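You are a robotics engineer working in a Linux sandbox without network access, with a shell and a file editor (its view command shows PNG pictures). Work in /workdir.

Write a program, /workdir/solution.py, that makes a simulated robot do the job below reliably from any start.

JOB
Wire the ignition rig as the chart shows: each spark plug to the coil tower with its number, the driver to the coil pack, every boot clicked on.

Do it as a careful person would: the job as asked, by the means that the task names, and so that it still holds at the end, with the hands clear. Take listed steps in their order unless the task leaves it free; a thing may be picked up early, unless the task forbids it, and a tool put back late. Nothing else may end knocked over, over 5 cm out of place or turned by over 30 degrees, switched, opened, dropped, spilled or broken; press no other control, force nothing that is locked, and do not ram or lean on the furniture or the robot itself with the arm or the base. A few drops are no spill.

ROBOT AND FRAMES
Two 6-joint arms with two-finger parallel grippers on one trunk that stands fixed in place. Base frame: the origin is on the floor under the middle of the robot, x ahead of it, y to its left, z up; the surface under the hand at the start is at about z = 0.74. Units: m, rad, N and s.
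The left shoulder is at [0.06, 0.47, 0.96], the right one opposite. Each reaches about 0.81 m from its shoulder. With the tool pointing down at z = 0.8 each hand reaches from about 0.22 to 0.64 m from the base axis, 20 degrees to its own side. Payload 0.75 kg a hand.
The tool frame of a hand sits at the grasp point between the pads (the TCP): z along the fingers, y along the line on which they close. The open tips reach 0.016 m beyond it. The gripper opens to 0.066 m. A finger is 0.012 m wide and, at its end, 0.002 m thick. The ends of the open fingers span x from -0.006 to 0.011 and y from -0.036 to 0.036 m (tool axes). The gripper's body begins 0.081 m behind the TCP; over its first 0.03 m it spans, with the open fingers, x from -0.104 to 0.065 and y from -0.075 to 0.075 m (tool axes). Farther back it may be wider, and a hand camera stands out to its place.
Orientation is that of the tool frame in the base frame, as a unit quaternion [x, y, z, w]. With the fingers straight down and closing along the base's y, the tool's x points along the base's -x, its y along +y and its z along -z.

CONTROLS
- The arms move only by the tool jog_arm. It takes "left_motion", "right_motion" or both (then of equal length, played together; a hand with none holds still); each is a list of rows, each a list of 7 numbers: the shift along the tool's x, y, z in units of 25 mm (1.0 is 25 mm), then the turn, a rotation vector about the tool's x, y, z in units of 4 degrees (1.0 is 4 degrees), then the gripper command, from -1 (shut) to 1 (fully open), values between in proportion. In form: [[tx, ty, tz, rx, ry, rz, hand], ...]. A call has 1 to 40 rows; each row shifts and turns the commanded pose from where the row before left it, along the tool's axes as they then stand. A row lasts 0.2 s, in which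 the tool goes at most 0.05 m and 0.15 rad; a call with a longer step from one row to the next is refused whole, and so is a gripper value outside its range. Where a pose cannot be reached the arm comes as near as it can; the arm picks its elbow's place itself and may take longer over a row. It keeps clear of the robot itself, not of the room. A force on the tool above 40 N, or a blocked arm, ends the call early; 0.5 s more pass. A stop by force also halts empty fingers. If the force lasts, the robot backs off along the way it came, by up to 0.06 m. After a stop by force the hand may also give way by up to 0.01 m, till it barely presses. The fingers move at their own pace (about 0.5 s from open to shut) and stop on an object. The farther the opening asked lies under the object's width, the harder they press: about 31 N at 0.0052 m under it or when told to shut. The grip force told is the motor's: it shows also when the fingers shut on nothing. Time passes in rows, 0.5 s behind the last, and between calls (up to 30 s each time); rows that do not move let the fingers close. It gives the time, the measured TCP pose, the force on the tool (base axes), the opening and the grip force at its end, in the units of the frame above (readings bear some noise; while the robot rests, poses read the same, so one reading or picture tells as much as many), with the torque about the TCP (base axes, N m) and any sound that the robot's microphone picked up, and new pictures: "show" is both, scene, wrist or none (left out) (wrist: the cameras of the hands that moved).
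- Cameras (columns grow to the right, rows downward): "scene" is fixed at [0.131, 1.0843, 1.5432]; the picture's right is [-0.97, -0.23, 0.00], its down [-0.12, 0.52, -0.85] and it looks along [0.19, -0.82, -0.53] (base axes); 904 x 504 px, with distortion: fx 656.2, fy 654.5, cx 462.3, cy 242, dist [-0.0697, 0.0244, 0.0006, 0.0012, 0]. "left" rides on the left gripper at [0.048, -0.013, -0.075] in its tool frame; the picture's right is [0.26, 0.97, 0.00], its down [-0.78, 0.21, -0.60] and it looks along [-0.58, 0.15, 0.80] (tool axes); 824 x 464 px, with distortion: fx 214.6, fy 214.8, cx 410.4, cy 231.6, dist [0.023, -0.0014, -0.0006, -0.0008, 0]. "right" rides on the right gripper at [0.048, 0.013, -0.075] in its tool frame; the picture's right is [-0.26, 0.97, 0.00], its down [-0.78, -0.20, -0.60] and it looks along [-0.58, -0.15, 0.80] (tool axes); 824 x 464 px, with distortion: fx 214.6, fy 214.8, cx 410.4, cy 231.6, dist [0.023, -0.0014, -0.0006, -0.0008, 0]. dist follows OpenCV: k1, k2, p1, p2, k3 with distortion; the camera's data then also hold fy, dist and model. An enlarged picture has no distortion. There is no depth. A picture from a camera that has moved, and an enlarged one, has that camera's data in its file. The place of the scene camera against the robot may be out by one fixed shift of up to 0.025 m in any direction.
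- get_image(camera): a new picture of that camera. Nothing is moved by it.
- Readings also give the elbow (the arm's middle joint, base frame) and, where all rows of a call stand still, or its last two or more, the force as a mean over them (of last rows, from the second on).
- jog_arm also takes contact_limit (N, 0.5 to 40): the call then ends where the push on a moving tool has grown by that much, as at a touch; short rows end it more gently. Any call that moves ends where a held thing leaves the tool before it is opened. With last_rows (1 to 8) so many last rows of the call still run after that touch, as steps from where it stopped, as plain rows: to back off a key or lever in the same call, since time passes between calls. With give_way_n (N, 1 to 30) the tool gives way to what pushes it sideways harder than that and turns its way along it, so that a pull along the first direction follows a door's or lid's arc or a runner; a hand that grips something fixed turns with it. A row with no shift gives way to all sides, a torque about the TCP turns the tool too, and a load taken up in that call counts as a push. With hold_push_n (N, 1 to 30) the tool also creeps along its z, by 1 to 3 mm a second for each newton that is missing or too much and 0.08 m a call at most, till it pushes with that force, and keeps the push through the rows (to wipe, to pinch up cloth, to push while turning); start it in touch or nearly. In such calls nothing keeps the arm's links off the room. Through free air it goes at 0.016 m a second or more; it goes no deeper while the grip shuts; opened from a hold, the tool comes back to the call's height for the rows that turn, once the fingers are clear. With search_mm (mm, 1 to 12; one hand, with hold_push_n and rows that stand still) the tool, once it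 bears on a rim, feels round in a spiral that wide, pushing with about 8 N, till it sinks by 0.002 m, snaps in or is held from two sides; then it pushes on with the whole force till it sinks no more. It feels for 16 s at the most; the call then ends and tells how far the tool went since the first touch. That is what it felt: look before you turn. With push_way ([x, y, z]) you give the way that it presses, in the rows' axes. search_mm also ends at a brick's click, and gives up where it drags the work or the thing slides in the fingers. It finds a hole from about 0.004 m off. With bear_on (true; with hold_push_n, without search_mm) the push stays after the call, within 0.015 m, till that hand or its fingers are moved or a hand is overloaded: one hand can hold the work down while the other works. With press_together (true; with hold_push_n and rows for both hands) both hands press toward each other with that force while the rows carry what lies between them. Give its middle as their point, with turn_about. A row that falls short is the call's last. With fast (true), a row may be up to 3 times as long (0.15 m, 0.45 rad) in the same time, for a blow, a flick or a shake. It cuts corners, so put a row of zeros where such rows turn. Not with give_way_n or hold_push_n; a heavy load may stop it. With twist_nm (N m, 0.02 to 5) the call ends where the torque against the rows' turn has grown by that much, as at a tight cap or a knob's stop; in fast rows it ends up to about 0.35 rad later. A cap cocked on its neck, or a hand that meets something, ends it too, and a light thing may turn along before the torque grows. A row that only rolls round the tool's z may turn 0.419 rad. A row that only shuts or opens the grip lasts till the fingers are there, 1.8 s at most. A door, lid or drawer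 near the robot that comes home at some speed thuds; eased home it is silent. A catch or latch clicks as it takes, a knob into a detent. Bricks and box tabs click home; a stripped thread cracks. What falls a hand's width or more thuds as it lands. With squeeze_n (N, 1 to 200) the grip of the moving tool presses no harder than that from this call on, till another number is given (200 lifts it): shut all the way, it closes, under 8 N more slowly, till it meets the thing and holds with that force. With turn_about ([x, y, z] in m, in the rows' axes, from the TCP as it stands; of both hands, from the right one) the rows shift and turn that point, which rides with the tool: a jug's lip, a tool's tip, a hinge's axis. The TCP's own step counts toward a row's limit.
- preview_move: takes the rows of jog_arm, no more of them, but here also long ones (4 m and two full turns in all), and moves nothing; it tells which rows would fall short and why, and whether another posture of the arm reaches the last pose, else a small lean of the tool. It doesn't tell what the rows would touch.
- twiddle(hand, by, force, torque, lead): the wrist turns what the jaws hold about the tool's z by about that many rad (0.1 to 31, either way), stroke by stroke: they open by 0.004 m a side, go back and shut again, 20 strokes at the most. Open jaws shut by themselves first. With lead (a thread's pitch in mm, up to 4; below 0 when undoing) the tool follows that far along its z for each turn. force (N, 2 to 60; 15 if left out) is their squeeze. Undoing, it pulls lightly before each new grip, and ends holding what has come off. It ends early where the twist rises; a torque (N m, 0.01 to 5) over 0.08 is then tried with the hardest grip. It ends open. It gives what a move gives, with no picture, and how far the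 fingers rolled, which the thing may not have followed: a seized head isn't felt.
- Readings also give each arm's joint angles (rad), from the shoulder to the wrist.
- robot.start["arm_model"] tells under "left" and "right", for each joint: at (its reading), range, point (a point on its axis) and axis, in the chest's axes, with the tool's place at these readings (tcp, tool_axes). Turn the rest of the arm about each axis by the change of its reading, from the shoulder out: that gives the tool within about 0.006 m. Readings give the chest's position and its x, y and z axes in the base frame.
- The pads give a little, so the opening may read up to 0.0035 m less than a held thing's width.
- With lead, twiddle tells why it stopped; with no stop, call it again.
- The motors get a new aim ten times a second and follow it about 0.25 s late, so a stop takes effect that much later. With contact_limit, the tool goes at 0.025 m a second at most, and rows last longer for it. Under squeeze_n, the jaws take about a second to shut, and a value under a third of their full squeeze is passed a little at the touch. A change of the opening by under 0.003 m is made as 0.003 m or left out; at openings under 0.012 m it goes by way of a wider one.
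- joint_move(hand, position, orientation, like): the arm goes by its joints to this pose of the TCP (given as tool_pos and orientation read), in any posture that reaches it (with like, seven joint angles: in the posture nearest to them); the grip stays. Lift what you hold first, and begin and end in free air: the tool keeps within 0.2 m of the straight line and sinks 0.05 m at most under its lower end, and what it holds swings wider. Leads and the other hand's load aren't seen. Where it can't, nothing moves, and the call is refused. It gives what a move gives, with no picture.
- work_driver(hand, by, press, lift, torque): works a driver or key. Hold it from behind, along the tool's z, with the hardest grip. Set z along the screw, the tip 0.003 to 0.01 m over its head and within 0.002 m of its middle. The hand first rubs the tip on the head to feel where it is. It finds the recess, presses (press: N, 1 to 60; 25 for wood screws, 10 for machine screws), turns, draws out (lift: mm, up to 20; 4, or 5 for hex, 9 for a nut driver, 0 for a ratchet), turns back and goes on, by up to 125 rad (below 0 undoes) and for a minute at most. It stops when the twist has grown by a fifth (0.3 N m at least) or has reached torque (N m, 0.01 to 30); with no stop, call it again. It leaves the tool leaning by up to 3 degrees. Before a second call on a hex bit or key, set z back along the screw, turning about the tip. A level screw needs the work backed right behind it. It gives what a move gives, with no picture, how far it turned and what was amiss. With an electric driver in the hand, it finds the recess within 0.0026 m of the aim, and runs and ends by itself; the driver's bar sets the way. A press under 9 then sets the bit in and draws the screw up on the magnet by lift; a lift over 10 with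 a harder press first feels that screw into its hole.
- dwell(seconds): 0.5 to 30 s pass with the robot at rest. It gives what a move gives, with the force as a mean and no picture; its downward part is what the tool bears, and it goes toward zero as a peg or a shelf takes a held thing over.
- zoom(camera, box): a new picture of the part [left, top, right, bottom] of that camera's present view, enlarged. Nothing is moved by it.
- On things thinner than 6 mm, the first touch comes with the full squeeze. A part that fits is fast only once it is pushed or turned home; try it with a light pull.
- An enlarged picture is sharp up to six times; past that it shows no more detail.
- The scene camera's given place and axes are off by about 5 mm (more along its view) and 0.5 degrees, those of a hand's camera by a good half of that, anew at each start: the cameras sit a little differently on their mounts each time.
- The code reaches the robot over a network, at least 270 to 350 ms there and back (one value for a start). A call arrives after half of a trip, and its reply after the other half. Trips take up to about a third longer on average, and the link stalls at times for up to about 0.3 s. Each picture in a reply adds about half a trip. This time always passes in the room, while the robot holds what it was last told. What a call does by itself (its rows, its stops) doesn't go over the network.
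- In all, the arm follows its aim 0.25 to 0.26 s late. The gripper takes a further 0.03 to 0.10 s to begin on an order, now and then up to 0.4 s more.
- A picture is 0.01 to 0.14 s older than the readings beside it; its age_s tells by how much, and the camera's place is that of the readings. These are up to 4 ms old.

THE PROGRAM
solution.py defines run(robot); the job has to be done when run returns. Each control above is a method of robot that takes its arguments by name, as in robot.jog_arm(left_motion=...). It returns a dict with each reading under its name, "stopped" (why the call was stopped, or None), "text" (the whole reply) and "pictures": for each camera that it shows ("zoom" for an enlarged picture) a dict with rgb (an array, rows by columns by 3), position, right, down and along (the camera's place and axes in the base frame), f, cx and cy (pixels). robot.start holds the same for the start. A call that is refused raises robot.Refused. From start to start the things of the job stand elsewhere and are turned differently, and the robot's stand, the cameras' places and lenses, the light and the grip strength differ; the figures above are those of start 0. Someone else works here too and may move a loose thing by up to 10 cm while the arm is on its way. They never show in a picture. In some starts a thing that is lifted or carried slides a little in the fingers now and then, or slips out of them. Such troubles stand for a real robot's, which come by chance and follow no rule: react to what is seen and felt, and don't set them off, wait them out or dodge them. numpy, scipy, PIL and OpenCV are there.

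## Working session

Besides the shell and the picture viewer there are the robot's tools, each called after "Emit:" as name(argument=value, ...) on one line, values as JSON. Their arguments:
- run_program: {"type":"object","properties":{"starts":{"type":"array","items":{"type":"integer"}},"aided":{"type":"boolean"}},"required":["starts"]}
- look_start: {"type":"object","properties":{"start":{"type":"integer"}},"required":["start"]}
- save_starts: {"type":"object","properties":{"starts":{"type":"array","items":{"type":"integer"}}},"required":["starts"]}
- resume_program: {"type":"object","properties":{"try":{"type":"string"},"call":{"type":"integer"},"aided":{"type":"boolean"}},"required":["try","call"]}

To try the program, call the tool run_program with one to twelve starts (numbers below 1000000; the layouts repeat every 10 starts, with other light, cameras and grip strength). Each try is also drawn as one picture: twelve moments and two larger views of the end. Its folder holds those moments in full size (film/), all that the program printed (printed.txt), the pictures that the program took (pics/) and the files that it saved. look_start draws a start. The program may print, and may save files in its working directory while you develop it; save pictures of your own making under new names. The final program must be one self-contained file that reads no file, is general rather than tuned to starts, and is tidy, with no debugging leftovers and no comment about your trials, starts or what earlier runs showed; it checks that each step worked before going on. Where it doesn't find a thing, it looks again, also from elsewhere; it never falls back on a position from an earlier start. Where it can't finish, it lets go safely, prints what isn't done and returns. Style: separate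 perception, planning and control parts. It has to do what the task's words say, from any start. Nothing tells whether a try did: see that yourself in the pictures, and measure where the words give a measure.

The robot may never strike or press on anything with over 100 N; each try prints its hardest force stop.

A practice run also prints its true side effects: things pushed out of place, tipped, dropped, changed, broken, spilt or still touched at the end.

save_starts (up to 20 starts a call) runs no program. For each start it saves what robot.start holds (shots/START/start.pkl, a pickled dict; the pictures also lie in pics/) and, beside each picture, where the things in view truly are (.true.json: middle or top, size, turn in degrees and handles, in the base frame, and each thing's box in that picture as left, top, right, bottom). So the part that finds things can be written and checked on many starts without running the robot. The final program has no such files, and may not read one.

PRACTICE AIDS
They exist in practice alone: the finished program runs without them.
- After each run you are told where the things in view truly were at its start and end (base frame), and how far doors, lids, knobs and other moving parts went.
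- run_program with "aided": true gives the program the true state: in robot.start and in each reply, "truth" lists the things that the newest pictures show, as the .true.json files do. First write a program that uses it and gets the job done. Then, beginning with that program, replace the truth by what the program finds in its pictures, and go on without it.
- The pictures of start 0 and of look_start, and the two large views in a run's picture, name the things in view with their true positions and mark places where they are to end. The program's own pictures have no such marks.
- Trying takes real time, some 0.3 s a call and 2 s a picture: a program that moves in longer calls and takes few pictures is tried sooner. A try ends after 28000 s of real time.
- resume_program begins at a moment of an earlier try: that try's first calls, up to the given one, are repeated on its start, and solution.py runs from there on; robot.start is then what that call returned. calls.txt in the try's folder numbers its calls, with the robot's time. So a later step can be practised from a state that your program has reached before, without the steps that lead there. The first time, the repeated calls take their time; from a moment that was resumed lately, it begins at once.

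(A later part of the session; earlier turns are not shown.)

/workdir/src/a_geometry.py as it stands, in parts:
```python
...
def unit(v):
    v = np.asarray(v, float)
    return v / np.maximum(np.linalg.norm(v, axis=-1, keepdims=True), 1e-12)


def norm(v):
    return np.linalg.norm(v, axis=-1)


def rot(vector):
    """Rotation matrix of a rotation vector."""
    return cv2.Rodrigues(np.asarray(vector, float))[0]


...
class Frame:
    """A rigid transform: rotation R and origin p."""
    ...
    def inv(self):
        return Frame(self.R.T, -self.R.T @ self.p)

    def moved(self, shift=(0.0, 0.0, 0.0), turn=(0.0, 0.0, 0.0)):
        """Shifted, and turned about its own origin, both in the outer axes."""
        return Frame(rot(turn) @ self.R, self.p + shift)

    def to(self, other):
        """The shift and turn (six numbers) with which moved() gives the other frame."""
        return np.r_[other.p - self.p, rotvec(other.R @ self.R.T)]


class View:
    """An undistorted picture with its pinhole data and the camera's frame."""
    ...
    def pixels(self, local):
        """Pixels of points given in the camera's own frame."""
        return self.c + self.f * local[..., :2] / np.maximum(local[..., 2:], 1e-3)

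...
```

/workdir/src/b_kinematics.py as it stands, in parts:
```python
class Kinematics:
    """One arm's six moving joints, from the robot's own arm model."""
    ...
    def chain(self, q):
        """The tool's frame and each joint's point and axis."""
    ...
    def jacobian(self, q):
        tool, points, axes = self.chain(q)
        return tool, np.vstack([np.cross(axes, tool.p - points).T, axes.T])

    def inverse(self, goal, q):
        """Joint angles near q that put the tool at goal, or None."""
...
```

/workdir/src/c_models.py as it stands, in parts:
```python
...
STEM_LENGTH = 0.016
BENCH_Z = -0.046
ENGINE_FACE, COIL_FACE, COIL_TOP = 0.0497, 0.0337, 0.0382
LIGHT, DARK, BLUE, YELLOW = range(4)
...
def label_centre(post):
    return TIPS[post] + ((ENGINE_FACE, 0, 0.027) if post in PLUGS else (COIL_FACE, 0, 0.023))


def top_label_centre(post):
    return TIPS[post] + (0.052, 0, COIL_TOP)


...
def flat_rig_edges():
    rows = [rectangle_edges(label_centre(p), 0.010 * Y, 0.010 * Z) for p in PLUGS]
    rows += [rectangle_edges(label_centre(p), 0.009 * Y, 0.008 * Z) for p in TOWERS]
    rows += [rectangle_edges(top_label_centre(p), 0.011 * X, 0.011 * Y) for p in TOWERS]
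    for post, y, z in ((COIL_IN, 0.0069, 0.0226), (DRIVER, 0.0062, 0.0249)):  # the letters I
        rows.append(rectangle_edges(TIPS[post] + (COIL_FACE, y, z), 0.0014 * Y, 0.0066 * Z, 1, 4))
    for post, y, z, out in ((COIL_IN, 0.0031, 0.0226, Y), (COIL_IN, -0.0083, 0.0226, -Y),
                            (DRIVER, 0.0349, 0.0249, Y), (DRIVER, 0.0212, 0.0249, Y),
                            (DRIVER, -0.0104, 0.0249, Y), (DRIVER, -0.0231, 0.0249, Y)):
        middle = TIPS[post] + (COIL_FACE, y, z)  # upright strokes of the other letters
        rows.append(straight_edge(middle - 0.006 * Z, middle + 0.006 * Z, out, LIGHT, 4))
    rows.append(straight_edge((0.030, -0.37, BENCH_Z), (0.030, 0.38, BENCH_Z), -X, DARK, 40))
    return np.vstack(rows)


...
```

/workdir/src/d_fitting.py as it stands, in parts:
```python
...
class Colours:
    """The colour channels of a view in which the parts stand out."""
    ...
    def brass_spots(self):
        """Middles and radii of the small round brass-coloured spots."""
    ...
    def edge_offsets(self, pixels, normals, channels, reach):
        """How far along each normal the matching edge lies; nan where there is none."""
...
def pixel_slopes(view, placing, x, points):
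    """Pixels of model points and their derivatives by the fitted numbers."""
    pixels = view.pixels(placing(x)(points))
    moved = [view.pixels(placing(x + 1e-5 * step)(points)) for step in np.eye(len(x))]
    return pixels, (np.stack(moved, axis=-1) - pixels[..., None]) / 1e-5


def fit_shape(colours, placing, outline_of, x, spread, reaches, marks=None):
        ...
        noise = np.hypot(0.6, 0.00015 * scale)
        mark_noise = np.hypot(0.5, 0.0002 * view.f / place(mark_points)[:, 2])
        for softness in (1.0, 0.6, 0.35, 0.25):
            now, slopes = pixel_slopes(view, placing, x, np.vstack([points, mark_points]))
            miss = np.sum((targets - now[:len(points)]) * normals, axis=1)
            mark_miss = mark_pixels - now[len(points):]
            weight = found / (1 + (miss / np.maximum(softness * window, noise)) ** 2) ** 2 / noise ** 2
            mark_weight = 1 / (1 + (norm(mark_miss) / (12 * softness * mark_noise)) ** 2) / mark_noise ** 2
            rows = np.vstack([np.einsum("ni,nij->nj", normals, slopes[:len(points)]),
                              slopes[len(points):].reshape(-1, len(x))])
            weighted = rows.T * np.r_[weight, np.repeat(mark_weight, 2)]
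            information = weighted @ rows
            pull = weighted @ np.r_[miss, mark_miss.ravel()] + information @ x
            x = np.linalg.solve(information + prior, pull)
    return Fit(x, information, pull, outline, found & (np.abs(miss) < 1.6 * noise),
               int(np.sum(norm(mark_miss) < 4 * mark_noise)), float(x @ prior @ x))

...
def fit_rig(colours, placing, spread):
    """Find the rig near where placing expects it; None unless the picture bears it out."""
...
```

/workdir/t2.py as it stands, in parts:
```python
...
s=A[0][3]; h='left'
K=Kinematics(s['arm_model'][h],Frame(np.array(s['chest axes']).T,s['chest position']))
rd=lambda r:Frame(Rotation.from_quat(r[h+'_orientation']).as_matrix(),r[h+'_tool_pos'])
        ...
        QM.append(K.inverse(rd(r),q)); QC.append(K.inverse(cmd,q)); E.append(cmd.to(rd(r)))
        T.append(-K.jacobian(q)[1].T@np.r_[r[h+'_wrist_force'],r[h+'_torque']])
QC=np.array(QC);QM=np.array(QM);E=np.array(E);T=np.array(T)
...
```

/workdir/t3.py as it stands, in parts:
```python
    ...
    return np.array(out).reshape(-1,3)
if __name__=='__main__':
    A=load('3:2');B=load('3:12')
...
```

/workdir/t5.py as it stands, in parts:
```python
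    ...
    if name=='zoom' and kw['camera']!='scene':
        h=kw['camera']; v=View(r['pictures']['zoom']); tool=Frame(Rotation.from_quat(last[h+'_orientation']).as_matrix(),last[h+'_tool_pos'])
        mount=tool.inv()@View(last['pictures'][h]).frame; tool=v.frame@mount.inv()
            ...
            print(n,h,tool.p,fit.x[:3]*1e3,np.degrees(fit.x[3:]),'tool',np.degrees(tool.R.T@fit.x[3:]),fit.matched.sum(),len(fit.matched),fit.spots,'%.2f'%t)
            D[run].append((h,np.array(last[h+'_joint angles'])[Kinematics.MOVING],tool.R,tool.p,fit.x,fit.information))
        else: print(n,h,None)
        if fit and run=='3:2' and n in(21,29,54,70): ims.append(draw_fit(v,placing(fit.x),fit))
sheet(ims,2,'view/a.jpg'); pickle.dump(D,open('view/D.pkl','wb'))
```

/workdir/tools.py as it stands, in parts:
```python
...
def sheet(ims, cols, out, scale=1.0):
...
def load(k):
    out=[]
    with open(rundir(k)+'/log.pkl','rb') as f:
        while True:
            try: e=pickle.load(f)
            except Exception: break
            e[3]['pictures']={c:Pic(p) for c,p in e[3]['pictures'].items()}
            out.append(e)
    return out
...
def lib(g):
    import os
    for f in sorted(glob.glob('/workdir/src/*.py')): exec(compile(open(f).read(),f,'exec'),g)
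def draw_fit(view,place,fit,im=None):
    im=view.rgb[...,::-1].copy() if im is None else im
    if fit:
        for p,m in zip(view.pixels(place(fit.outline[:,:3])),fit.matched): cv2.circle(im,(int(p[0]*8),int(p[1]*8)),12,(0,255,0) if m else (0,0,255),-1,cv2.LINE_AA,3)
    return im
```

View /workdir/view/a.jpg

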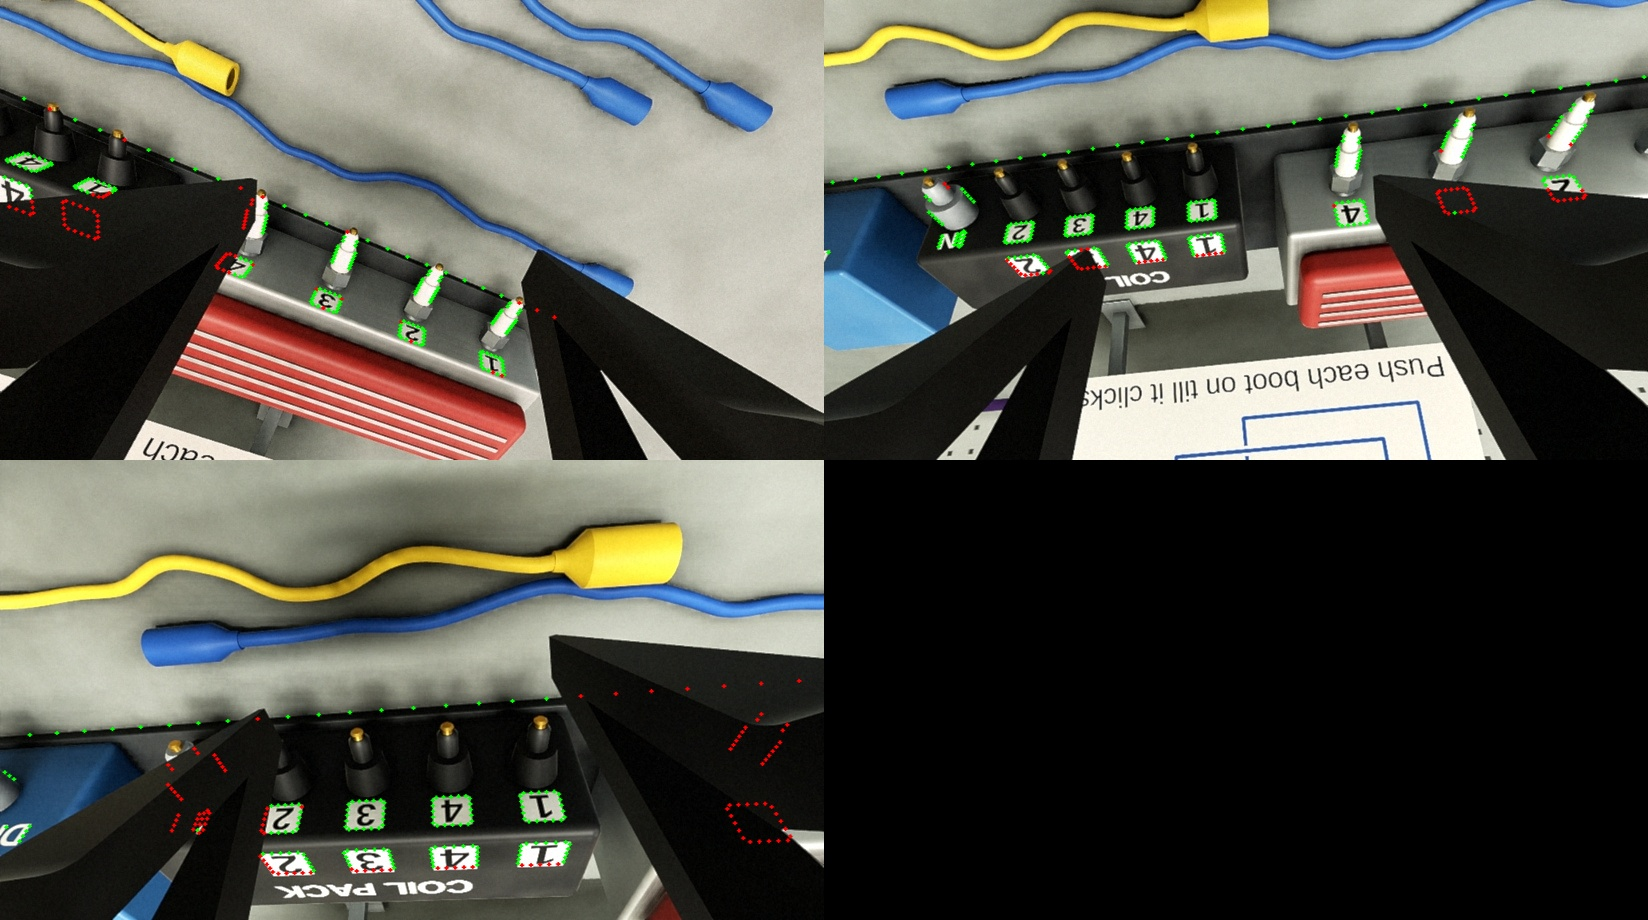

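```bash
cd /workdir; cat > t6.py <<'E'
from tools import *
lib(globals())
def track(run,rig):
    A=load(run); out=[]; e={'left':None,'right':None}
    for n,name,kw,r in A:
        if name=='jog_arm': last=r
        if name=='zoom' and kw['camera']!='scene':
            h=kw['camera']; v=View(r['pictures']['zoom']); s=A[0][3]
            K=Kinematics(s['arm_model'][h],Frame(np.array(s['chest axes']).T,s['chest position']))
            mount=Frame(Rotation.from_quat(s[h+'_orientation']).as_matrix(),s[h+'_tool_pos']).inv()@View(s['pictures'][h]).frame; tool=v.frame@mount.inv()
            t0=tool if e[h] is None else tool.moved(e[h][:3],e[h][3:])
            placing=lambda x,t0=t0,mount=mount:(t0.moved(x[:3],x[3:])@mount).inv()@rig
            C=Colours(v); fit=fit_rig(C,placing,np.diag([.02]*3+[.09]*3 if e[h] is None else [.006]*3+[.035]*3)**2)
            if fit and fit.matched.sum()>60:
                e[h]=tool.to(t0.moved(fit.x[:3],fit.x[3:])); out.append((n,h,C,placing(fit.x),fit,e[h],K.inverse(tool,np.array(last[h+'_joint angles'])[K.MOVING]),K,last))
    return out
if __name__=='__main__':
    T=track('3:2',Frame(np.eye(3),[.50,-.01,.786]))+track('3:12',Frame(np.eye(3),[.50,-.01,.786]))
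    print(len(T))
    names='eng_x eng_z eng_hw eng_hh coil_x coil_z coil_hw coil_hh top_z top_x top_hx top_hw plate_x plate_z IN_x IN_y IN_z DR_x DR_y DR_z brass_x plug_r grey_r'.split()
    def basis(o):
        B=np.zeros((len(o),3,len(names))); p=o[:,:3]; out=o[:,6:9]
        def put(m,k,d): B[m,:,names.index(k)]=np.broadcast_to(d,p.shape)[m]
        flank=(o[:,3]>.9)&(p[:,2]<.02)
        m=(abs(p[:,0]-ENGINE_FACE)<1e-6)&(p[:,1]>.05); put(m,'eng_x',X);put(m,'eng_z',Z);put(m,'eng_hw',out*Y);put(m,'eng_hh',out*Z)
        c=(abs(p[:,0]-COIL_FACE)<1e-6)&~flank; m=c&(p[:,1]>-.15); put(m,'coil_x',X);put(m,'coil_z',Z);put(m,'coil_hw',out*Y);put(m,'coil_hh',out*Z)
        for k,m in(('IN',c&(abs(p[:,1]+.174)<.02)),('DR',c&(p[:,1]<-.22))): put(m,k+'_x',X);put(m,k+'_y',Y);put(m,k+'_z',Z)
        m=abs(p[:,2]-COIL_TOP)<1e-6; put(m,'top_x',X);put(m,'top_z',Z);put(m,'top_hw',out*Y);put(m,'top_hx',out*X)
        m=o[:,9]==DARK; put(m,'plate_x',X);put(m,'plate_z',Z)
        put(flank&(p[:,1]>0),'plug_r',out);put(flank&(p[:,1]<0),'grey_r',out)
        return B
    H=np.eye(len(names))*1e4;g=np.zeros(len(names))
    for n,h,C,place,fit,*_ in T:
        v=C.view;o=fit.outline;P=o[:,:3];px=v.pixels(place(P));sc=v.f/place(P)[:,2]
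        N=unit(v.pixels(place(P+1e-4*o[:,3:6]))-px)@[[0,1],[-1,0]];N*=np.sign(np.sum(N*(v.pixels(place(P+1e-4*o[:,6:9]))-px),1))[:,None]
        off=C.edge_offsets(px,N,o[:,9].astype(int),np.maximum(.0012*sc,3)); ok=np.isfinite(off)
        pl=lambda x:place@Frame(rot(x[3:]),x[:3])
        S=pixel_slopes(v,pl,np.zeros(6),P)[1]; Jp=np.einsum('ni,nij->nj',N,S); Jm=np.einsum('ni,nij->nj',Jp[:,:3],basis(o))
        J=np.c_[Jp,Jm][ok];r=off[ok]
        sp=C.brass_spots();bp,S=pixel_slopes(v,pl,np.zeros(6),BRASS)
        for k in range(10):
            d=sp[:,:2]-bp[k];i=norm(d).argmin()
            if norm(d[i])<2.5:
                m=np.zeros((2,len(names)));m[:,names.index('brass_x')]=S[k,:,0];J=np.r_[J,np.c_[S[k],m]];r=np.r_[r,d[i]]
        Q=np.linalg.qr(J[:,:6])[0];M=J[:,6:]-Q@(Q.T@J[:,6:]);H+=M.T@M;g+=M.T@r
    H[names.index('brass_x'),names.index('brass_x')]+=1e12
    for k,d,s in zip(names,np.linalg.solve(H,g),np.sqrt(np.diag(np.linalg.inv(H)))): print('%s %.2f(%.2f)'%(k,d*1e3,s*500),end='; ')
    pickle.dump([(t[0],t[1],t[5],t[6],np.r_[t[8][t[1]+'_wrist_force'],t[8][t[1]+'_torque']]) for t in T],open('view/D.pkl','wb'))
    del T
    print()
    for rx in (.53,):
      T=track('4',Frame(rot(Z*0.05),[rx,0.01,.786]))
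      for n,h,C,place,fit,e,q,K,last in T:
        J=K.jacobian(q)[1]
        print(n,fit.matched.sum(),(e-T[0][5])[:3]*1e3,'dq',np.linalg.solve(J,e-T[0][5])*1e3//1,'q',(q-T[0][6])*1e3//1)
      print(T[0][5])
E
python3 t6.py
```

```text
50
eng_x 0.72(0.04); eng_z -0.58(0.03); eng_hw 0.04(0.01); eng_hh 0.02(0.01); coil_x 0.70(0.05); coil_z -0.43(0.03); coil_hw 0.23(0.01); coil_hh 0.30(0.01); top_z -0.63(0.04); top_x 1.22(0.06); top_hx 0.48(0.04); top_hw 0.25(0.01); plate_x -1.07(0.11); plate_z -1.89(0.10); IN_x 0.52(0.09); IN_y -0.08(0.06); IN_z -0.02(0.09); DR_x 0.87(0.17); DR_y -0.30(0.14); DR_z -0.89(0.17); brass_x -0.00(0.00); plug_r 0.12(0.01); grey_r 0.06(0.02); 
6 128 [0. 0. 0.] dq [-0.  0.  0.  0. -0. -0.] q [0. 0. 0. 0. 0. 0.]
11 119 [ 0.16 -0.23 -0.67] dq [ 1.  0.  2. -9. -6.  8.] q [23.  1.  1.  2. -6. -2.]
16 116 [-0.02  0.04  0.13] dq [-1. -1.  0.  0.  0. -1.] q [ 0.  2.  2.  2. -6. -4.]
21 125 [-0.23  0.4   0.23] dq [-1. -2.  0.  4.  0. -5.] q [-20.   3.   5.  -3.  -5.  -1.]
26 135 [1.37 0.84 2.1 ] dq [-14.   2. -27.  67.  25. -70.] q [-44.   3.   7.  -8. -10.   5.]
31 146 [1.03 1.56 2.02] dq [-15.   1. -26.  69.  27. -73.] q [-72.   4.   7.   4. -10.  -8.]
36 127 [0.88 1.03 1.76] dq [-13.   1. -22.  58.  22. -61.] q [-53.   5.   6.   3. -10.  -3.]
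41 120 [-0.19  0.56  0.64] dq [ -3.  -2.  -2.   9.   3. -11.] q [-27.   6.   5.   3.  -8.  -3.]
46 104 [-0.09  0.41  0.21] dq [-1. -2.  1. -1. -1. -1.] q [-25.  22.   3.   3.  -4.  -1.]
51 77 [-0.08  0.34  0.17] dq [ -1.  -4.   7.  -7. -10.   5.] q [-24.  46.   3.   5.  -7.  -8.]
56 79 [-0.29  0.54  0.43] dq [ -1.  -6.   9.  -7. -11.   5.] q [-24.  48.   1.   0.  -3.  -3.]
61 96 [-0.15  0.45  0.37] dq [ 0. -3.  4. -4. -4.  3.] q [-24.  34.   2.  -2.  -8.  -3.]
66 112 [-0.18  0.56  0.29] dq [-1. -2.  1.  2.  0. -3.] q [-24.  15.   0.   5.  -3.  -6.]
71 160 [1.96 0.78 2.33] dq [-15.   3. -30.  69.  26. -72.] q [-23. -11.   1.  -2.  -8.   2.]
76 160 [1.94 0.69 2.3 ] dq [-15.   4. -30.  69.  26. -72.] q [-23. -13.   2.  -3.  -5.   2.]
81 135 [-0.01  0.4   0.29] dq [ -3.  -1.  -2.   9.   2. -10.] q [-23.  -3.   4.   1.  -4.  -3.]
86 122 [-0.44  0.15  0.17] dq [-1. -2.  0.  2.  0. -3.] q [-24.  -1.  19.   2.  -4.  -2.]
91 97 [-0.78  0.42 -0.11] dq [  0.  -5.   9.  -5. -10.   5.] q [-24.   0.  43.  -2.  -4.  -3.]
96 104 [-0.65  0.27  0.03] dq [ 0. -4.  6. -4. -6.  4.] q [-24.   1.  32.   3.  -3.  -5.]
101 124 [-0.35  0.29  0.36] dq [-1. -2.  0.  4.  2. -5.] q [-24.   2.  11.  -4.  -5.   4.]
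106 151 [2.01 0.66 2.02] dq [-15.   4. -31.  68.  27. -71.] q [-24.   3. -14.   4.  -5.  -5.]
111 177 [2.06 1.29 2.25] dq [-16.   4. -31.  72.  28. -74.] q [-23.   5. -39.  -2.  -5.  -3.]
116 163 [2.13 0.93 2.09] dq [-16.   4. -31.  71.  27. -73.] q [-23.   5. -24.   3.  -9.  -5.]
121 130 [0.01 0.76 0.26] dq [-3. -2. -1.  7.  2. -9.] q [-23.   6.  -5.   2.  -8.   2.]
126 127 [-0.1   0.47  0.17] dq [-1. -1.  0.  3.  1. -4.] q [-23.   6.  -2.  17.  -5.   0.]
131 121 [-0.08  0.45  0.04] dq [-1. -1.  1.  1. -1. -3.] q [-23.   7.   0.  45.  -6.  -1.]
136 124 [-0.1   0.52 -0.02] dq [-2. -1.  1.  2.  0. -4.] q [-23.   7.   3.  23.  -4.   0.]
141 128 [0.2  0.62 0.44] dq [-2. -2. -1.  4.  1. -6.] q [-22.   8.   3.   3.  -5.  -2.]
146 129 [-0.14  0.51  0.61] dq [-2. -2. -1.  5.  2. -8.] q [-23.   8.   3. -25.  -6.  -1.]
151 129 [-0.21  0.66  0.44] dq [ -3.  -2.  -1.   9.   2. -10.] q [-23.   8.   1. -44.  -4.  -2.]
156 127 [-0.33  0.55  0.3 ] dq [-2. -2.  0.  5.  1. -6.] q [-24.   9.   0. -26.  -4.  -6.]
161 124 [-0.16  0.42  0.46] dq [-2. -2. -1.  5.  2. -6.] q [-24.  10.   2.  -5.  -8.  -3.]
166 121 [-0.23  0.35  0.3 ] dq [-2. -2.  0.  4.  0. -6.] q [-23.   9.   3.  -6.  13.   2.]
171 124 [-0.42  0.53  0.13] dq [-2. -3.  2.  4. -2. -5.] q [-22.  10.   2.  -7.  39.   3.]
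176 120 [-0.33  0.39  0.09] dq [-1. -2.  2.  1. -2. -2.] q [-22.  10.   1.   4.  18.  -5.]
181 122 [-0.22  0.62  0.22] dq [-1. -2.  1.  2.  0. -3.] q [-22.  11.  -1.   4.   3.  -5.]
186 125 [-0.04  0.43  0.22] dq [-2. -2.  1.  2. -1. -4.] q [-23.  11.   0.   3. -26.  -6.]
191 128 [0.54 0.64 0.65] dq [ -5.  -1.  -6.  19.   4. -21.] q [-23.  11.   0.   3. -57.  -6.]
196 126 [-0.12  0.43  0.33] dq [-2. -2.  0.  3.  0. -5.] q [-24.  11.   2.   3. -37.  -7.]
201 122 [-0.14  0.48  0.33] dq [-2. -2.  0.  3.  1. -5.] q [-24.  11.   3.   3. -11.  -4.]
206 122 [-0.08  0.35  0.19] dq [-1. -1. -1.  2.  1. -4.] q [-24.  11.   4.   1. -10.  18.]
211 120 [0.01 0.48 0.15] dq [-2. -2.  0.  2.  0. -4.] q [-24.  11.   4.   0.  -9.  45.]
216 121 [-0.3   0.56  0.45] dq [-1. -2.  0.  4.  2. -6.] q [-25.  12.   2.  -2.  -9.  22.]
221 123 [-0.11  0.4   0.32] dq [-1. -2. -1.  3.  1. -5.] q [-24.  11.   3.   1.  -7.   0.]
226 117 [-0.32  0.41  0.44] dq [-1. -2.  0.  3.  1. -4.] q [-24.  12.   2.  -2.  -6. -21.]
231 113 [-0.34  0.45  0.24] dq [-1. -2.  2.  0. -1. -1.] q [-24.  12.   2.   0.  -6. -49.]
236 113 [-0.39  0.29  0.26] dq [ 0. -2.  2.  0. -1. -1.] q [-24.  12.   3.  -1.  -8. -31.]
241 122 [-0.07  0.73  0.28] dq [-2. -2.  1.  2.  0. -4.] q [-23.  12.   3.  -5.  -7.   2.]
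[ 0.03 -0.04 -0.01  0.01 -0.05  0.03]
```

```bash
cd /workdir; cat > t7.py <<'E'
from t6 import *
T=track('4',Frame(rot(Z*0.05),[.53,0.01,.786]))
ims=[]
for n,h,C,place,fit,e,q,K,last in T:
    if n in(11,111):
        im=draw_fit(C.view,place,fit)
        for p in C.view.pixels(place(BRASS)): cv2.circle(im,tuple(np.int32(p)),9,(255,0,255),1)
        ims.append(im)
sheet(ims,2,'view/a.jpg')
E
python3 t7.py
```

```text
(no output)
```

View /workdir/view/a.jpg

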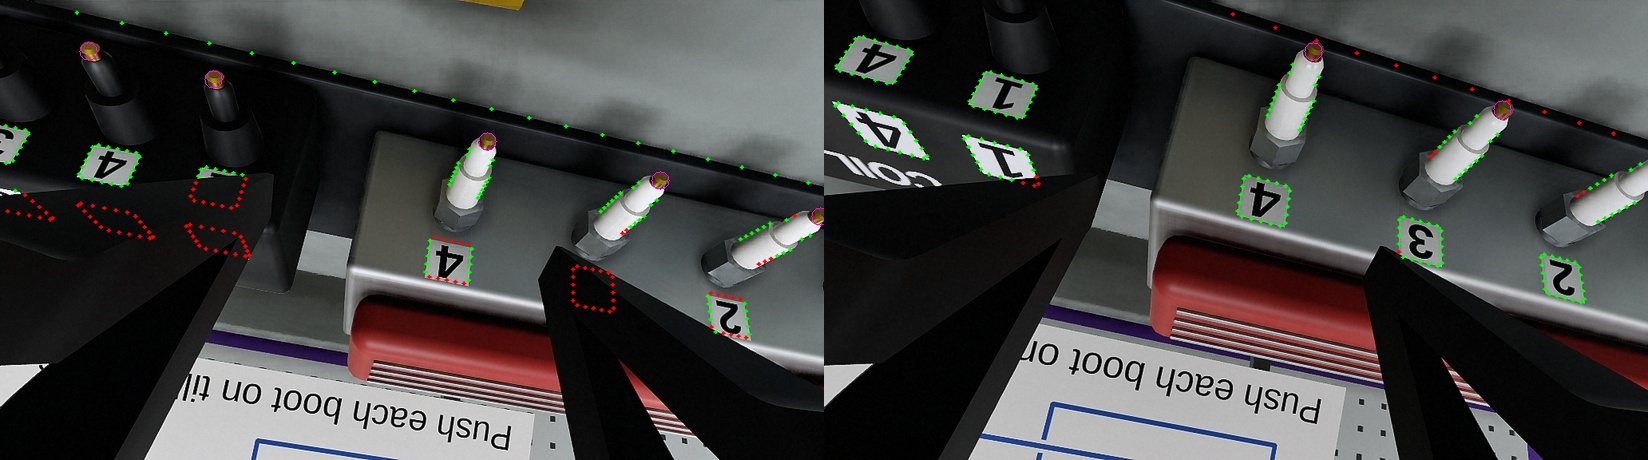

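```bash
cd /workdir; python3 - <<'E'
s=open('src/c_models.py').read()
s=s.replace("BENCH_Z = -0.046","BENCH_Z = -0.048").replace("0.0497, 0.0337, 0.0382","0.0504, 0.0344, 0.0375")
s=s.replace("0, 0.027)","0, 0.0264)").replace("0, 0.023)","0, 0.0225)").replace("(0.052, 0, COIL_TOP)","(0.0533, 0, COIL_TOP)")
s=s.replace("0.009 * Y, 0.008 * Z","0.0092 * Y, 0.0083 * Z").replace("0.011 * X, 0.011 * Y","0.0115 * X, 0.0112 * Y").replace("(0.030, -0.37, BENCH_Z), (0.030, 0.38","(0.029, -0.37, BENCH_Z), (0.029, 0.38").replace("0.0249","0.0241")
open('src/c_models.py','w').write(s)
s=open('t6.py').read()
s=s.replace("    print(len(T))","    T+=track('4',Frame(rot(Z*0.05),[.53,0.01,.786]))[4:24:2]; print(len(T))").replace("in T:\n        J=K","in T[:24]:\n        J=K")
open('t6.py','w').write(s)
E
python3 t6.py
```

```text
61
eng_x -0.14(0.03); eng_z 0.16(0.03); eng_hw 0.03(0.01); eng_hh -0.02(0.01); coil_x -0.17(0.04); coil_z 0.21(0.03); coil_hw -0.02(0.01); coil_hh -0.03(0.01); top_z 0.41(0.04); top_x -0.42(0.05); top_hx -0.07(0.03); top_hw 0.04(0.01); plate_x 2.60(0.08); plate_z -3.57(0.07); IN_x -0.27(0.08); IN_y -0.02(0.06); IN_z 0.12(0.09); DR_x 0.01(0.16); DR_y 0.06(0.14); DR_z 0.19(0.15); brass_x -0.00(0.00); plug_r 0.11(0.00); grey_r 0.07(0.02); 
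6 147 [0. 0. 0.] dq [-0.  0.  0.  0. -0. -0.] q [0. 0. 0. 0. 0. 0.]
11 137 [ 0.31 -0.35 -0.21] dq [ 0.  1. -1. -4. -1.  3.] q [23.  1.  1.  2. -6. -2.]
16 136 [-0.11  0.06  0.08] dq [ 0. -1.  0. -1. -1.  0.] q [ 0.  2.  2.  2. -6. -4.]
21 144 [-0.26  0.31 -0.09] dq [-1. -1.  0.  2.  1. -3.] q [-20.   3.   5.  -3.  -5.  -1.]
26 148 [-0.47  0.63  0.18] dq [-2. -2.  0.  7.  2. -8.] q [-44.   3.   7.  -8. -10.   5.]
31 154 [-0.71  1.35  0.09] dq [ -3.  -3.   1.  10.   3. -12.] q [-72.   4.   7.   4. -10.  -8.]
36 146 [-0.75  0.82  0.05] dq [-2. -3.  1.  6.  2. -8.] q [-53.   5.   6.   3. -10.  -3.]
41 142 [-0.38  0.46  0.17] dq [-1. -2.  0.  5.  2. -5.] q [-27.   6.   5.   3.  -8.  -3.]
46 127 [-0.45  0.34 -0.17] dq [ 0. -2.  2. -1. -1.  0.] q [-25.  22.   3.   3.  -4.  -1.]
51 96 [-0.71  0.08 -0.39] dq [ 1. -2.  5. -6. -4.  6.] q [-24.  46.   3.   5.  -7.  -8.]
56 101 [-0.9   0.27 -0.2 ] dq [ 1. -3.  6. -6. -5.  6.] q [-24.  48.   1.   0.  -3.  -3.]
61 115 [-0.67  0.31 -0.13] dq [ 1. -2.  3. -4. -2.  4.] q [-24.  34.   2.  -2.  -8.  -3.]
66 134 [-0.39  0.52 -0.03] dq [-1. -2.  1.  1.  0. -2.] q [-24.  15.   0.   5.  -3.  -6.]
71 174 [0.13 0.57 0.37] dq [-2. -1. -2.  6.  3. -8.] q [-23. -11.   1.  -2.  -8.   2.]
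76 174 [0.12 0.49 0.34] dq [-2. -1. -3.  6.  3. -8.] q [-23. -13.   2.  -3.  -5.   2.]
81 155 [-0.04  0.23 -0.08] dq [-1.  0. -2.  4.  2. -5.] q [-23.  -3.   4.   1.  -4.  -3.]
86 141 [-0.58  0.09  0.01] dq [ 0. -2.  1.  2.  0. -2.] q [-24.  -1.  19.   2.  -4.  -2.]
91 127 [-1.18  0.1  -0.51] dq [ 2. -3.  7. -6. -6.  7.] q [-24.   0.  43.  -2.  -4.  -3.]
96 134 [-0.91  0.05 -0.23] dq [ 1. -2.  4. -3. -2.  3.] q [-24.   1.  32.   3.  -3.  -5.]
101 140 [-0.44  0.27  0.06] dq [-1. -2.  0.  3.  1. -3.] q [-24.   2.  11.  -4.  -5.   4.]
106 164 [0.13 0.43 0.03] dq [-2.  0. -3.  5.  3. -6.] q [-24.   3. -14.   4.  -5.  -5.]
111 187 [0.29 1.18 0.33] dq [ -4.  -2.  -3.  11.   4. -13.] q [-23.   5. -39.  -2.  -5.  -3.]
116 174 [0.27 0.76 0.14] dq [ -3.  -1.  -3.   8.   3. -10.] q [-23.   5. -24.   3.  -9.  -5.]
121 150 [-0.03  0.67 -0.16] dq [-2. -1. -1.  4.  1. -5.] q [-23.   6.  -5.   2.  -8.   2.]
[ 0.03 -0.04 -0.01  0.01 -0.01  0.03]
```

```bash
cd /workdir; python3 - <<'E'
s=open('src/c_models.py').read()
s=s.replace("BENCH_Z = -0.048","BENCH_Z = -0.052").replace("0.0504, 0.0344, 0.0375","0.0502, 0.0342, 0.038")
s=s.replace("0, 0.0264)","0, 0.0266)").replace("0, 0.0225)","0, 0.0228)").replace("(0.0533, 0, COIL_TOP)","(0.0528, 0, COIL_TOP)")
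s=s.replace("0.0115 * X, 0.0112 * Y","0.0114 * X, 0.0112 * Y").replace("(0.029, -0.37, BENCH_Z), (0.029, 0.38","(0.032, -0.37, BENCH_Z), (0.032, 0.38").replace("0.0241","0.0243").replace("0.0226","0.0227")
open('src/c_models.py','w').write(s)
E
python3 t6.py | cut -c1-700 | head -16
```

```text
62
eng_x 0.07(0.03); eng_z -0.06(0.03); eng_hw 0.03(0.01); eng_hh -0.01(0.01); coil_x 0.06(0.04); coil_z -0.10(0.03); coil_hw -0.02(0.01); coil_hh -0.02(0.01); top_z -0.10(0.04); top_x 0.10(0.05); top_hx 0.03(0.03); top_hw 0.04(0.01); plate_x -0.31(0.08); plate_z 0.22(0.07); IN_x -0.05(0.08); IN_y -0.03(0.06); IN_z 0.03(0.09); DR_x 0.05(0.16); DR_y 0.04(0.13); DR_z -0.09(0.15); brass_x 0.00(0.00); plug_r 0.12(0.00); grey_r 0.08(0.02); 
6 147 [0. 0. 0.] dq [-0.  0.  0.  0. -0. -0.] q [0. 0. 0. 0. 0. 0.]
11 138 [ 0.49 -0.38 -0.11] dq [-1.  2. -4.  1.  1. -2.] q [23.  1.  1.  2. -6. -2.]
16 136 [-0.05  0.05  0.02] dq [-1. -1.  0.  0.  0. -1.] q [ 0.  2.  2.  2. -6. -4.]
21 144 [-0.33  0.29 -0.21] dq [ 0. -1.  1.  0.  0.  0.] q [-20.   3.   5.  -3.  -5.  -1.]
26 147 [-0.78  0.64 -0.01] dq [ 0. -3.  4. -2. -1.  0.] q [-44.   3.   7.  -8. -10.   5.]
31 156 [-1.16  1.33 -0.24] dq [-1. -5.  7. -3. -3.  2.] q [-72.   4.   7.   4. -10.  -8.]
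36 146 [-1.05  0.81 -0.17] dq [ 0. -4.  6. -2. -2.  1.] q [-53.   5.   6.   3. -10.  -3.]
41 144 [-0.51  0.45  0.01] dq [ 0. -2.  2.  0.  0. -1.] q [-27.   6.   5.   3.  -8.  -3.]
46 126 [-0.41  0.3  -0.21] dq [ 0. -1.  1. -1.  0.  0.] q [-25.  22.   3.   3.  -4.  -1.]
51 98 [-0.47  0.03 -0.36] dq [ 0.  0.  0.  2.  0. -2.] q [-24.  46.   3.   5.  -7.  -8.]
56 100 [-0.63  0.21 -0.13] dq [ 0. -2.  1.  2.  0. -3.] q [-24.  48.   1.   0.  -3.  -3.]
61 116 [-0.55  0.29 -0.08] dq [ 0. -1.  1.  0.  0.  0.] q [-24.  34.   2.  -2.  -8.  -3.]
66 136 [-0.42  0.48 -0.14] dq [-1. -2.  1.  0.  0. -1.] q [-24.  15.   0.   5.  -3.  -6.]
71 174 [-0.17  0.58  0.19] dq [-1. -2.  2. -1. -1.  0.] q [-23. -11.   1.  -2.  -8.   2.]
```

```bash
cd /workdir
cat > t8.py <<'E'
from tools import *
lib(globals())
D=pickle.load(open('view/D.pkl','rb'))
k=[i for i in range(1,len(D)) if D[i][0]<D[i-1][0]]
s=load('3:2')[0][3]
for DD in(D[:k[0]],D[k[0]:k[1]]):
 for h in('left','right'):
  K=Kinematics(s['arm_model'][h],Frame(np.array(s['chest axes']).T,s['chest position']))
  d=[x for x in DD if x[1]==h]
  for mode in('off','off+sag','off+gain','off+sag+gain'):
    M=[];b=[]
    for n,_,e,q,w in d:
        T,J=K.jacobian(q); _,P,Ax=K.chain(q)
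        rig=np.zeros((6,4)); rig[:3,:3]=np.eye(3); rig[:3,3]=np.cross(Z,T.p-[.5,0,0]); rig[5,3]=1
        mount=np.zeros((6,6)); mount[:3,:3]=T.R; mount[3:,3:]=T.R
        ms=[(1,(P[1]+P[2])/2,.9),(2,P[3],.8),(4,(P[4]+T.p)/2,.9)]
        tau=np.array([sum(m*np.cross(c-P[j],-Z*9.81)@Ax[j] for l,c,m in ms if l>=j) for j in range(6)])
        cols=[rig*[.02,.02,.001,.03],mount*np.r_[[.003]*3,[.005]*3],J*.06]
        if 'sag' in mode: cols.append(J*tau*.01)
        if 'gain' in mode: cols.append(J*(q-K.at)*.02)
        W=np.r_[[1/.0005]*3,[1/.004]*3][:,None]
        M.append(np.hstack(cols)*W);b.append(e*W[:,0])
    M=np.vstack(M);b=np.concatenate(b);x=np.linalg.solve(M.T@M+np.eye(M.shape[1]),M.T@b);r=(b-M@x).reshape(-1,6)/W[:,0]
    print(h,len(d),mode,'rms',r.std(0)*1e3,'rig',x[:4]*[20,20,1,30],'mnt',x[4:7]*3,'dq',(x[10:16]*60).round(),x[16:].round(1))
E
python3 t8.py
```

```text
left 13 off rms [0.31 0.4  0.56 2.67 2.06 2.17] rig [-3.2   4.84 -1.67  2.66] mnt [2.1  2.56 1.49] dq [-16.   5.  -5.  62. -45. 118.] []
left 13 off+sag rms [0.36 0.34 0.51 2.42 2.   2.2 ] rig [-3.52  5.31 -0.76  2.65] mnt [1.91 2.51 1.13] dq [-17.  17. -16.  64. -47. 117.] [ 0.  -0.1  0.3 -0.1 -0.   0. ]
left 13 off+gain rms [0.29 0.37 0.52 2.73 2.32 1.6 ] rig [-3.44  5.43 -0.77  2.48] mnt [2.13 2.2  0.96] dq [-17.  10.  -7.  64. -44. 117.] [ 0.  -0.4 -0.1  0.1  0.1  0.1]
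left 13 off+sag+gain rms [0.32 0.32 0.51 2.73 2.3  1.59] rig [-3.62  5.42 -0.67  2.7 ] mnt [2.01 2.5  1.  ] dq [-17.  10. -16.  65. -44. 116.] [ 0.   0.   0.2 -0.3  0.1  0.  -0.  -0.4  0.  -0.1  0.1  0. ]
right 13 off rms [0.27 0.4  0.58 1.22 3.19 1.5 ] rig [10.61  5.74 -0.52  8.36] mnt [-0.02  0.08  3.6 ] dq [ 11.   8.   3. -58.  24.  42.] []
right 13 off+sag rms [0.28 0.33 0.55 1.32 2.93 1.3 ] rig [10.76  5.44  0.25  8.77] mnt [-0.22  0.04  3.57] dq [ 11.  15. -11. -55.  21.  42.] [ 0.  -0.1  0.4 -0.2  0.1  0. ]
right 13 off+gain rms [0.23 0.33 0.52 2.04 3.03 1.11] rig [10.36  4.94 -0.    8.93] mnt [0.17 0.3  3.24] dq [ 11.  15.   0. -56.  20.  42.] [-0.2 -0.3 -0.1  0.1 -0.2  0.1]
right 13 off+sag+gain rms [0.23 0.29 0.33 1.53 2.57 1.24] rig [10.36  4.78  0.02  9.07] mnt [0.26 0.14 3.39] dq [ 11.  -4. -13. -55.  20.  40.] [ 0.   0.3  0.3 -0.1  0.2  0.  -0.2 -1.1  0.  -0.1 -0.1 -0.1]
left 13 off rms [0.25 0.43 0.46 2.31 2.02 2.4 ] rig [-2.87  4.75 -1.41  2.48] mnt [-1.85 -0.85  0.92] dq [-17.   8.  -8.  63. -44. 111.] []
left 13 off+sag rms [0.31 0.35 0.44 2.03 1.77 2.43] rig [-3.2   5.23 -0.53  2.45] mnt [-2.07 -0.89  0.61] dq [-17.  19. -19.  65. -46. 109.] [ 0.  -0.1  0.3 -0.1  0.1  0. ]
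left 13 off+gain rms [0.22 0.38 0.44 2.52 1.98 1.73] rig [-3.8   6.18 -0.68  2.37] mnt [-1.77 -1.29  0.19] dq [-18.  14. -13.  64. -43. 109.] [-0.2 -0.5 -0.1  0.   0.1  0. ]
left 13 off+sag+gain rms [0.27 0.32 0.44 2.43 1.93 1.57] rig [-3.83  5.99 -0.44  2.53] mnt [-2.12 -0.94  0.2 ] dq [-18.  24. -26.  65. -44. 109.] [ 0.  -0.1  0.3 -0.3  0.1  0.  -0.2 -0.1  0.  -0.1  0.1  0. ]
right 13 off rms [0.26 0.26 0.33 0.62 2.59 0.61] rig [10.13  5.12 -0.44  8.33] mnt [3.16 0.29 0.12] dq [ 11.  11.   0. -56.  24.  39.] []
right 13 off+sag rms [0.26 0.21 0.3  0.67 2.39 0.8 ] rig [9.93 4.74 0.16 8.49] mnt [2.86 0.29 0.28] dq [ 11.  15.  -3. -54.  23.  38.] [ 0.  -0.   0.1 -0.1  0.5  0. ]
right 13 off+gain rms [0.23 0.2  0.22 1.26 2.3  0.63] rig [ 9.57  4.14 -0.02  8.82] mnt [ 3.16  0.4  -0.21] dq [ 11.  17.  -4. -55.  22.  39.] [-0.2 -0.2 -0.   0.1 -0.1  0. ]
right 13 off+sag+gain rms [0.2  0.18 0.12 0.94 2.22 0.83] rig [9.6  4.24 0.   8.78] mnt [3.08 0.3  0.06] dq [ 11.   6.  -6. -54.  23.  38.] [ 0.   0.2  0.1  0.1  0.5  0.  -0.2 -0.6  0.  -0.  -0.  -0.1]
```

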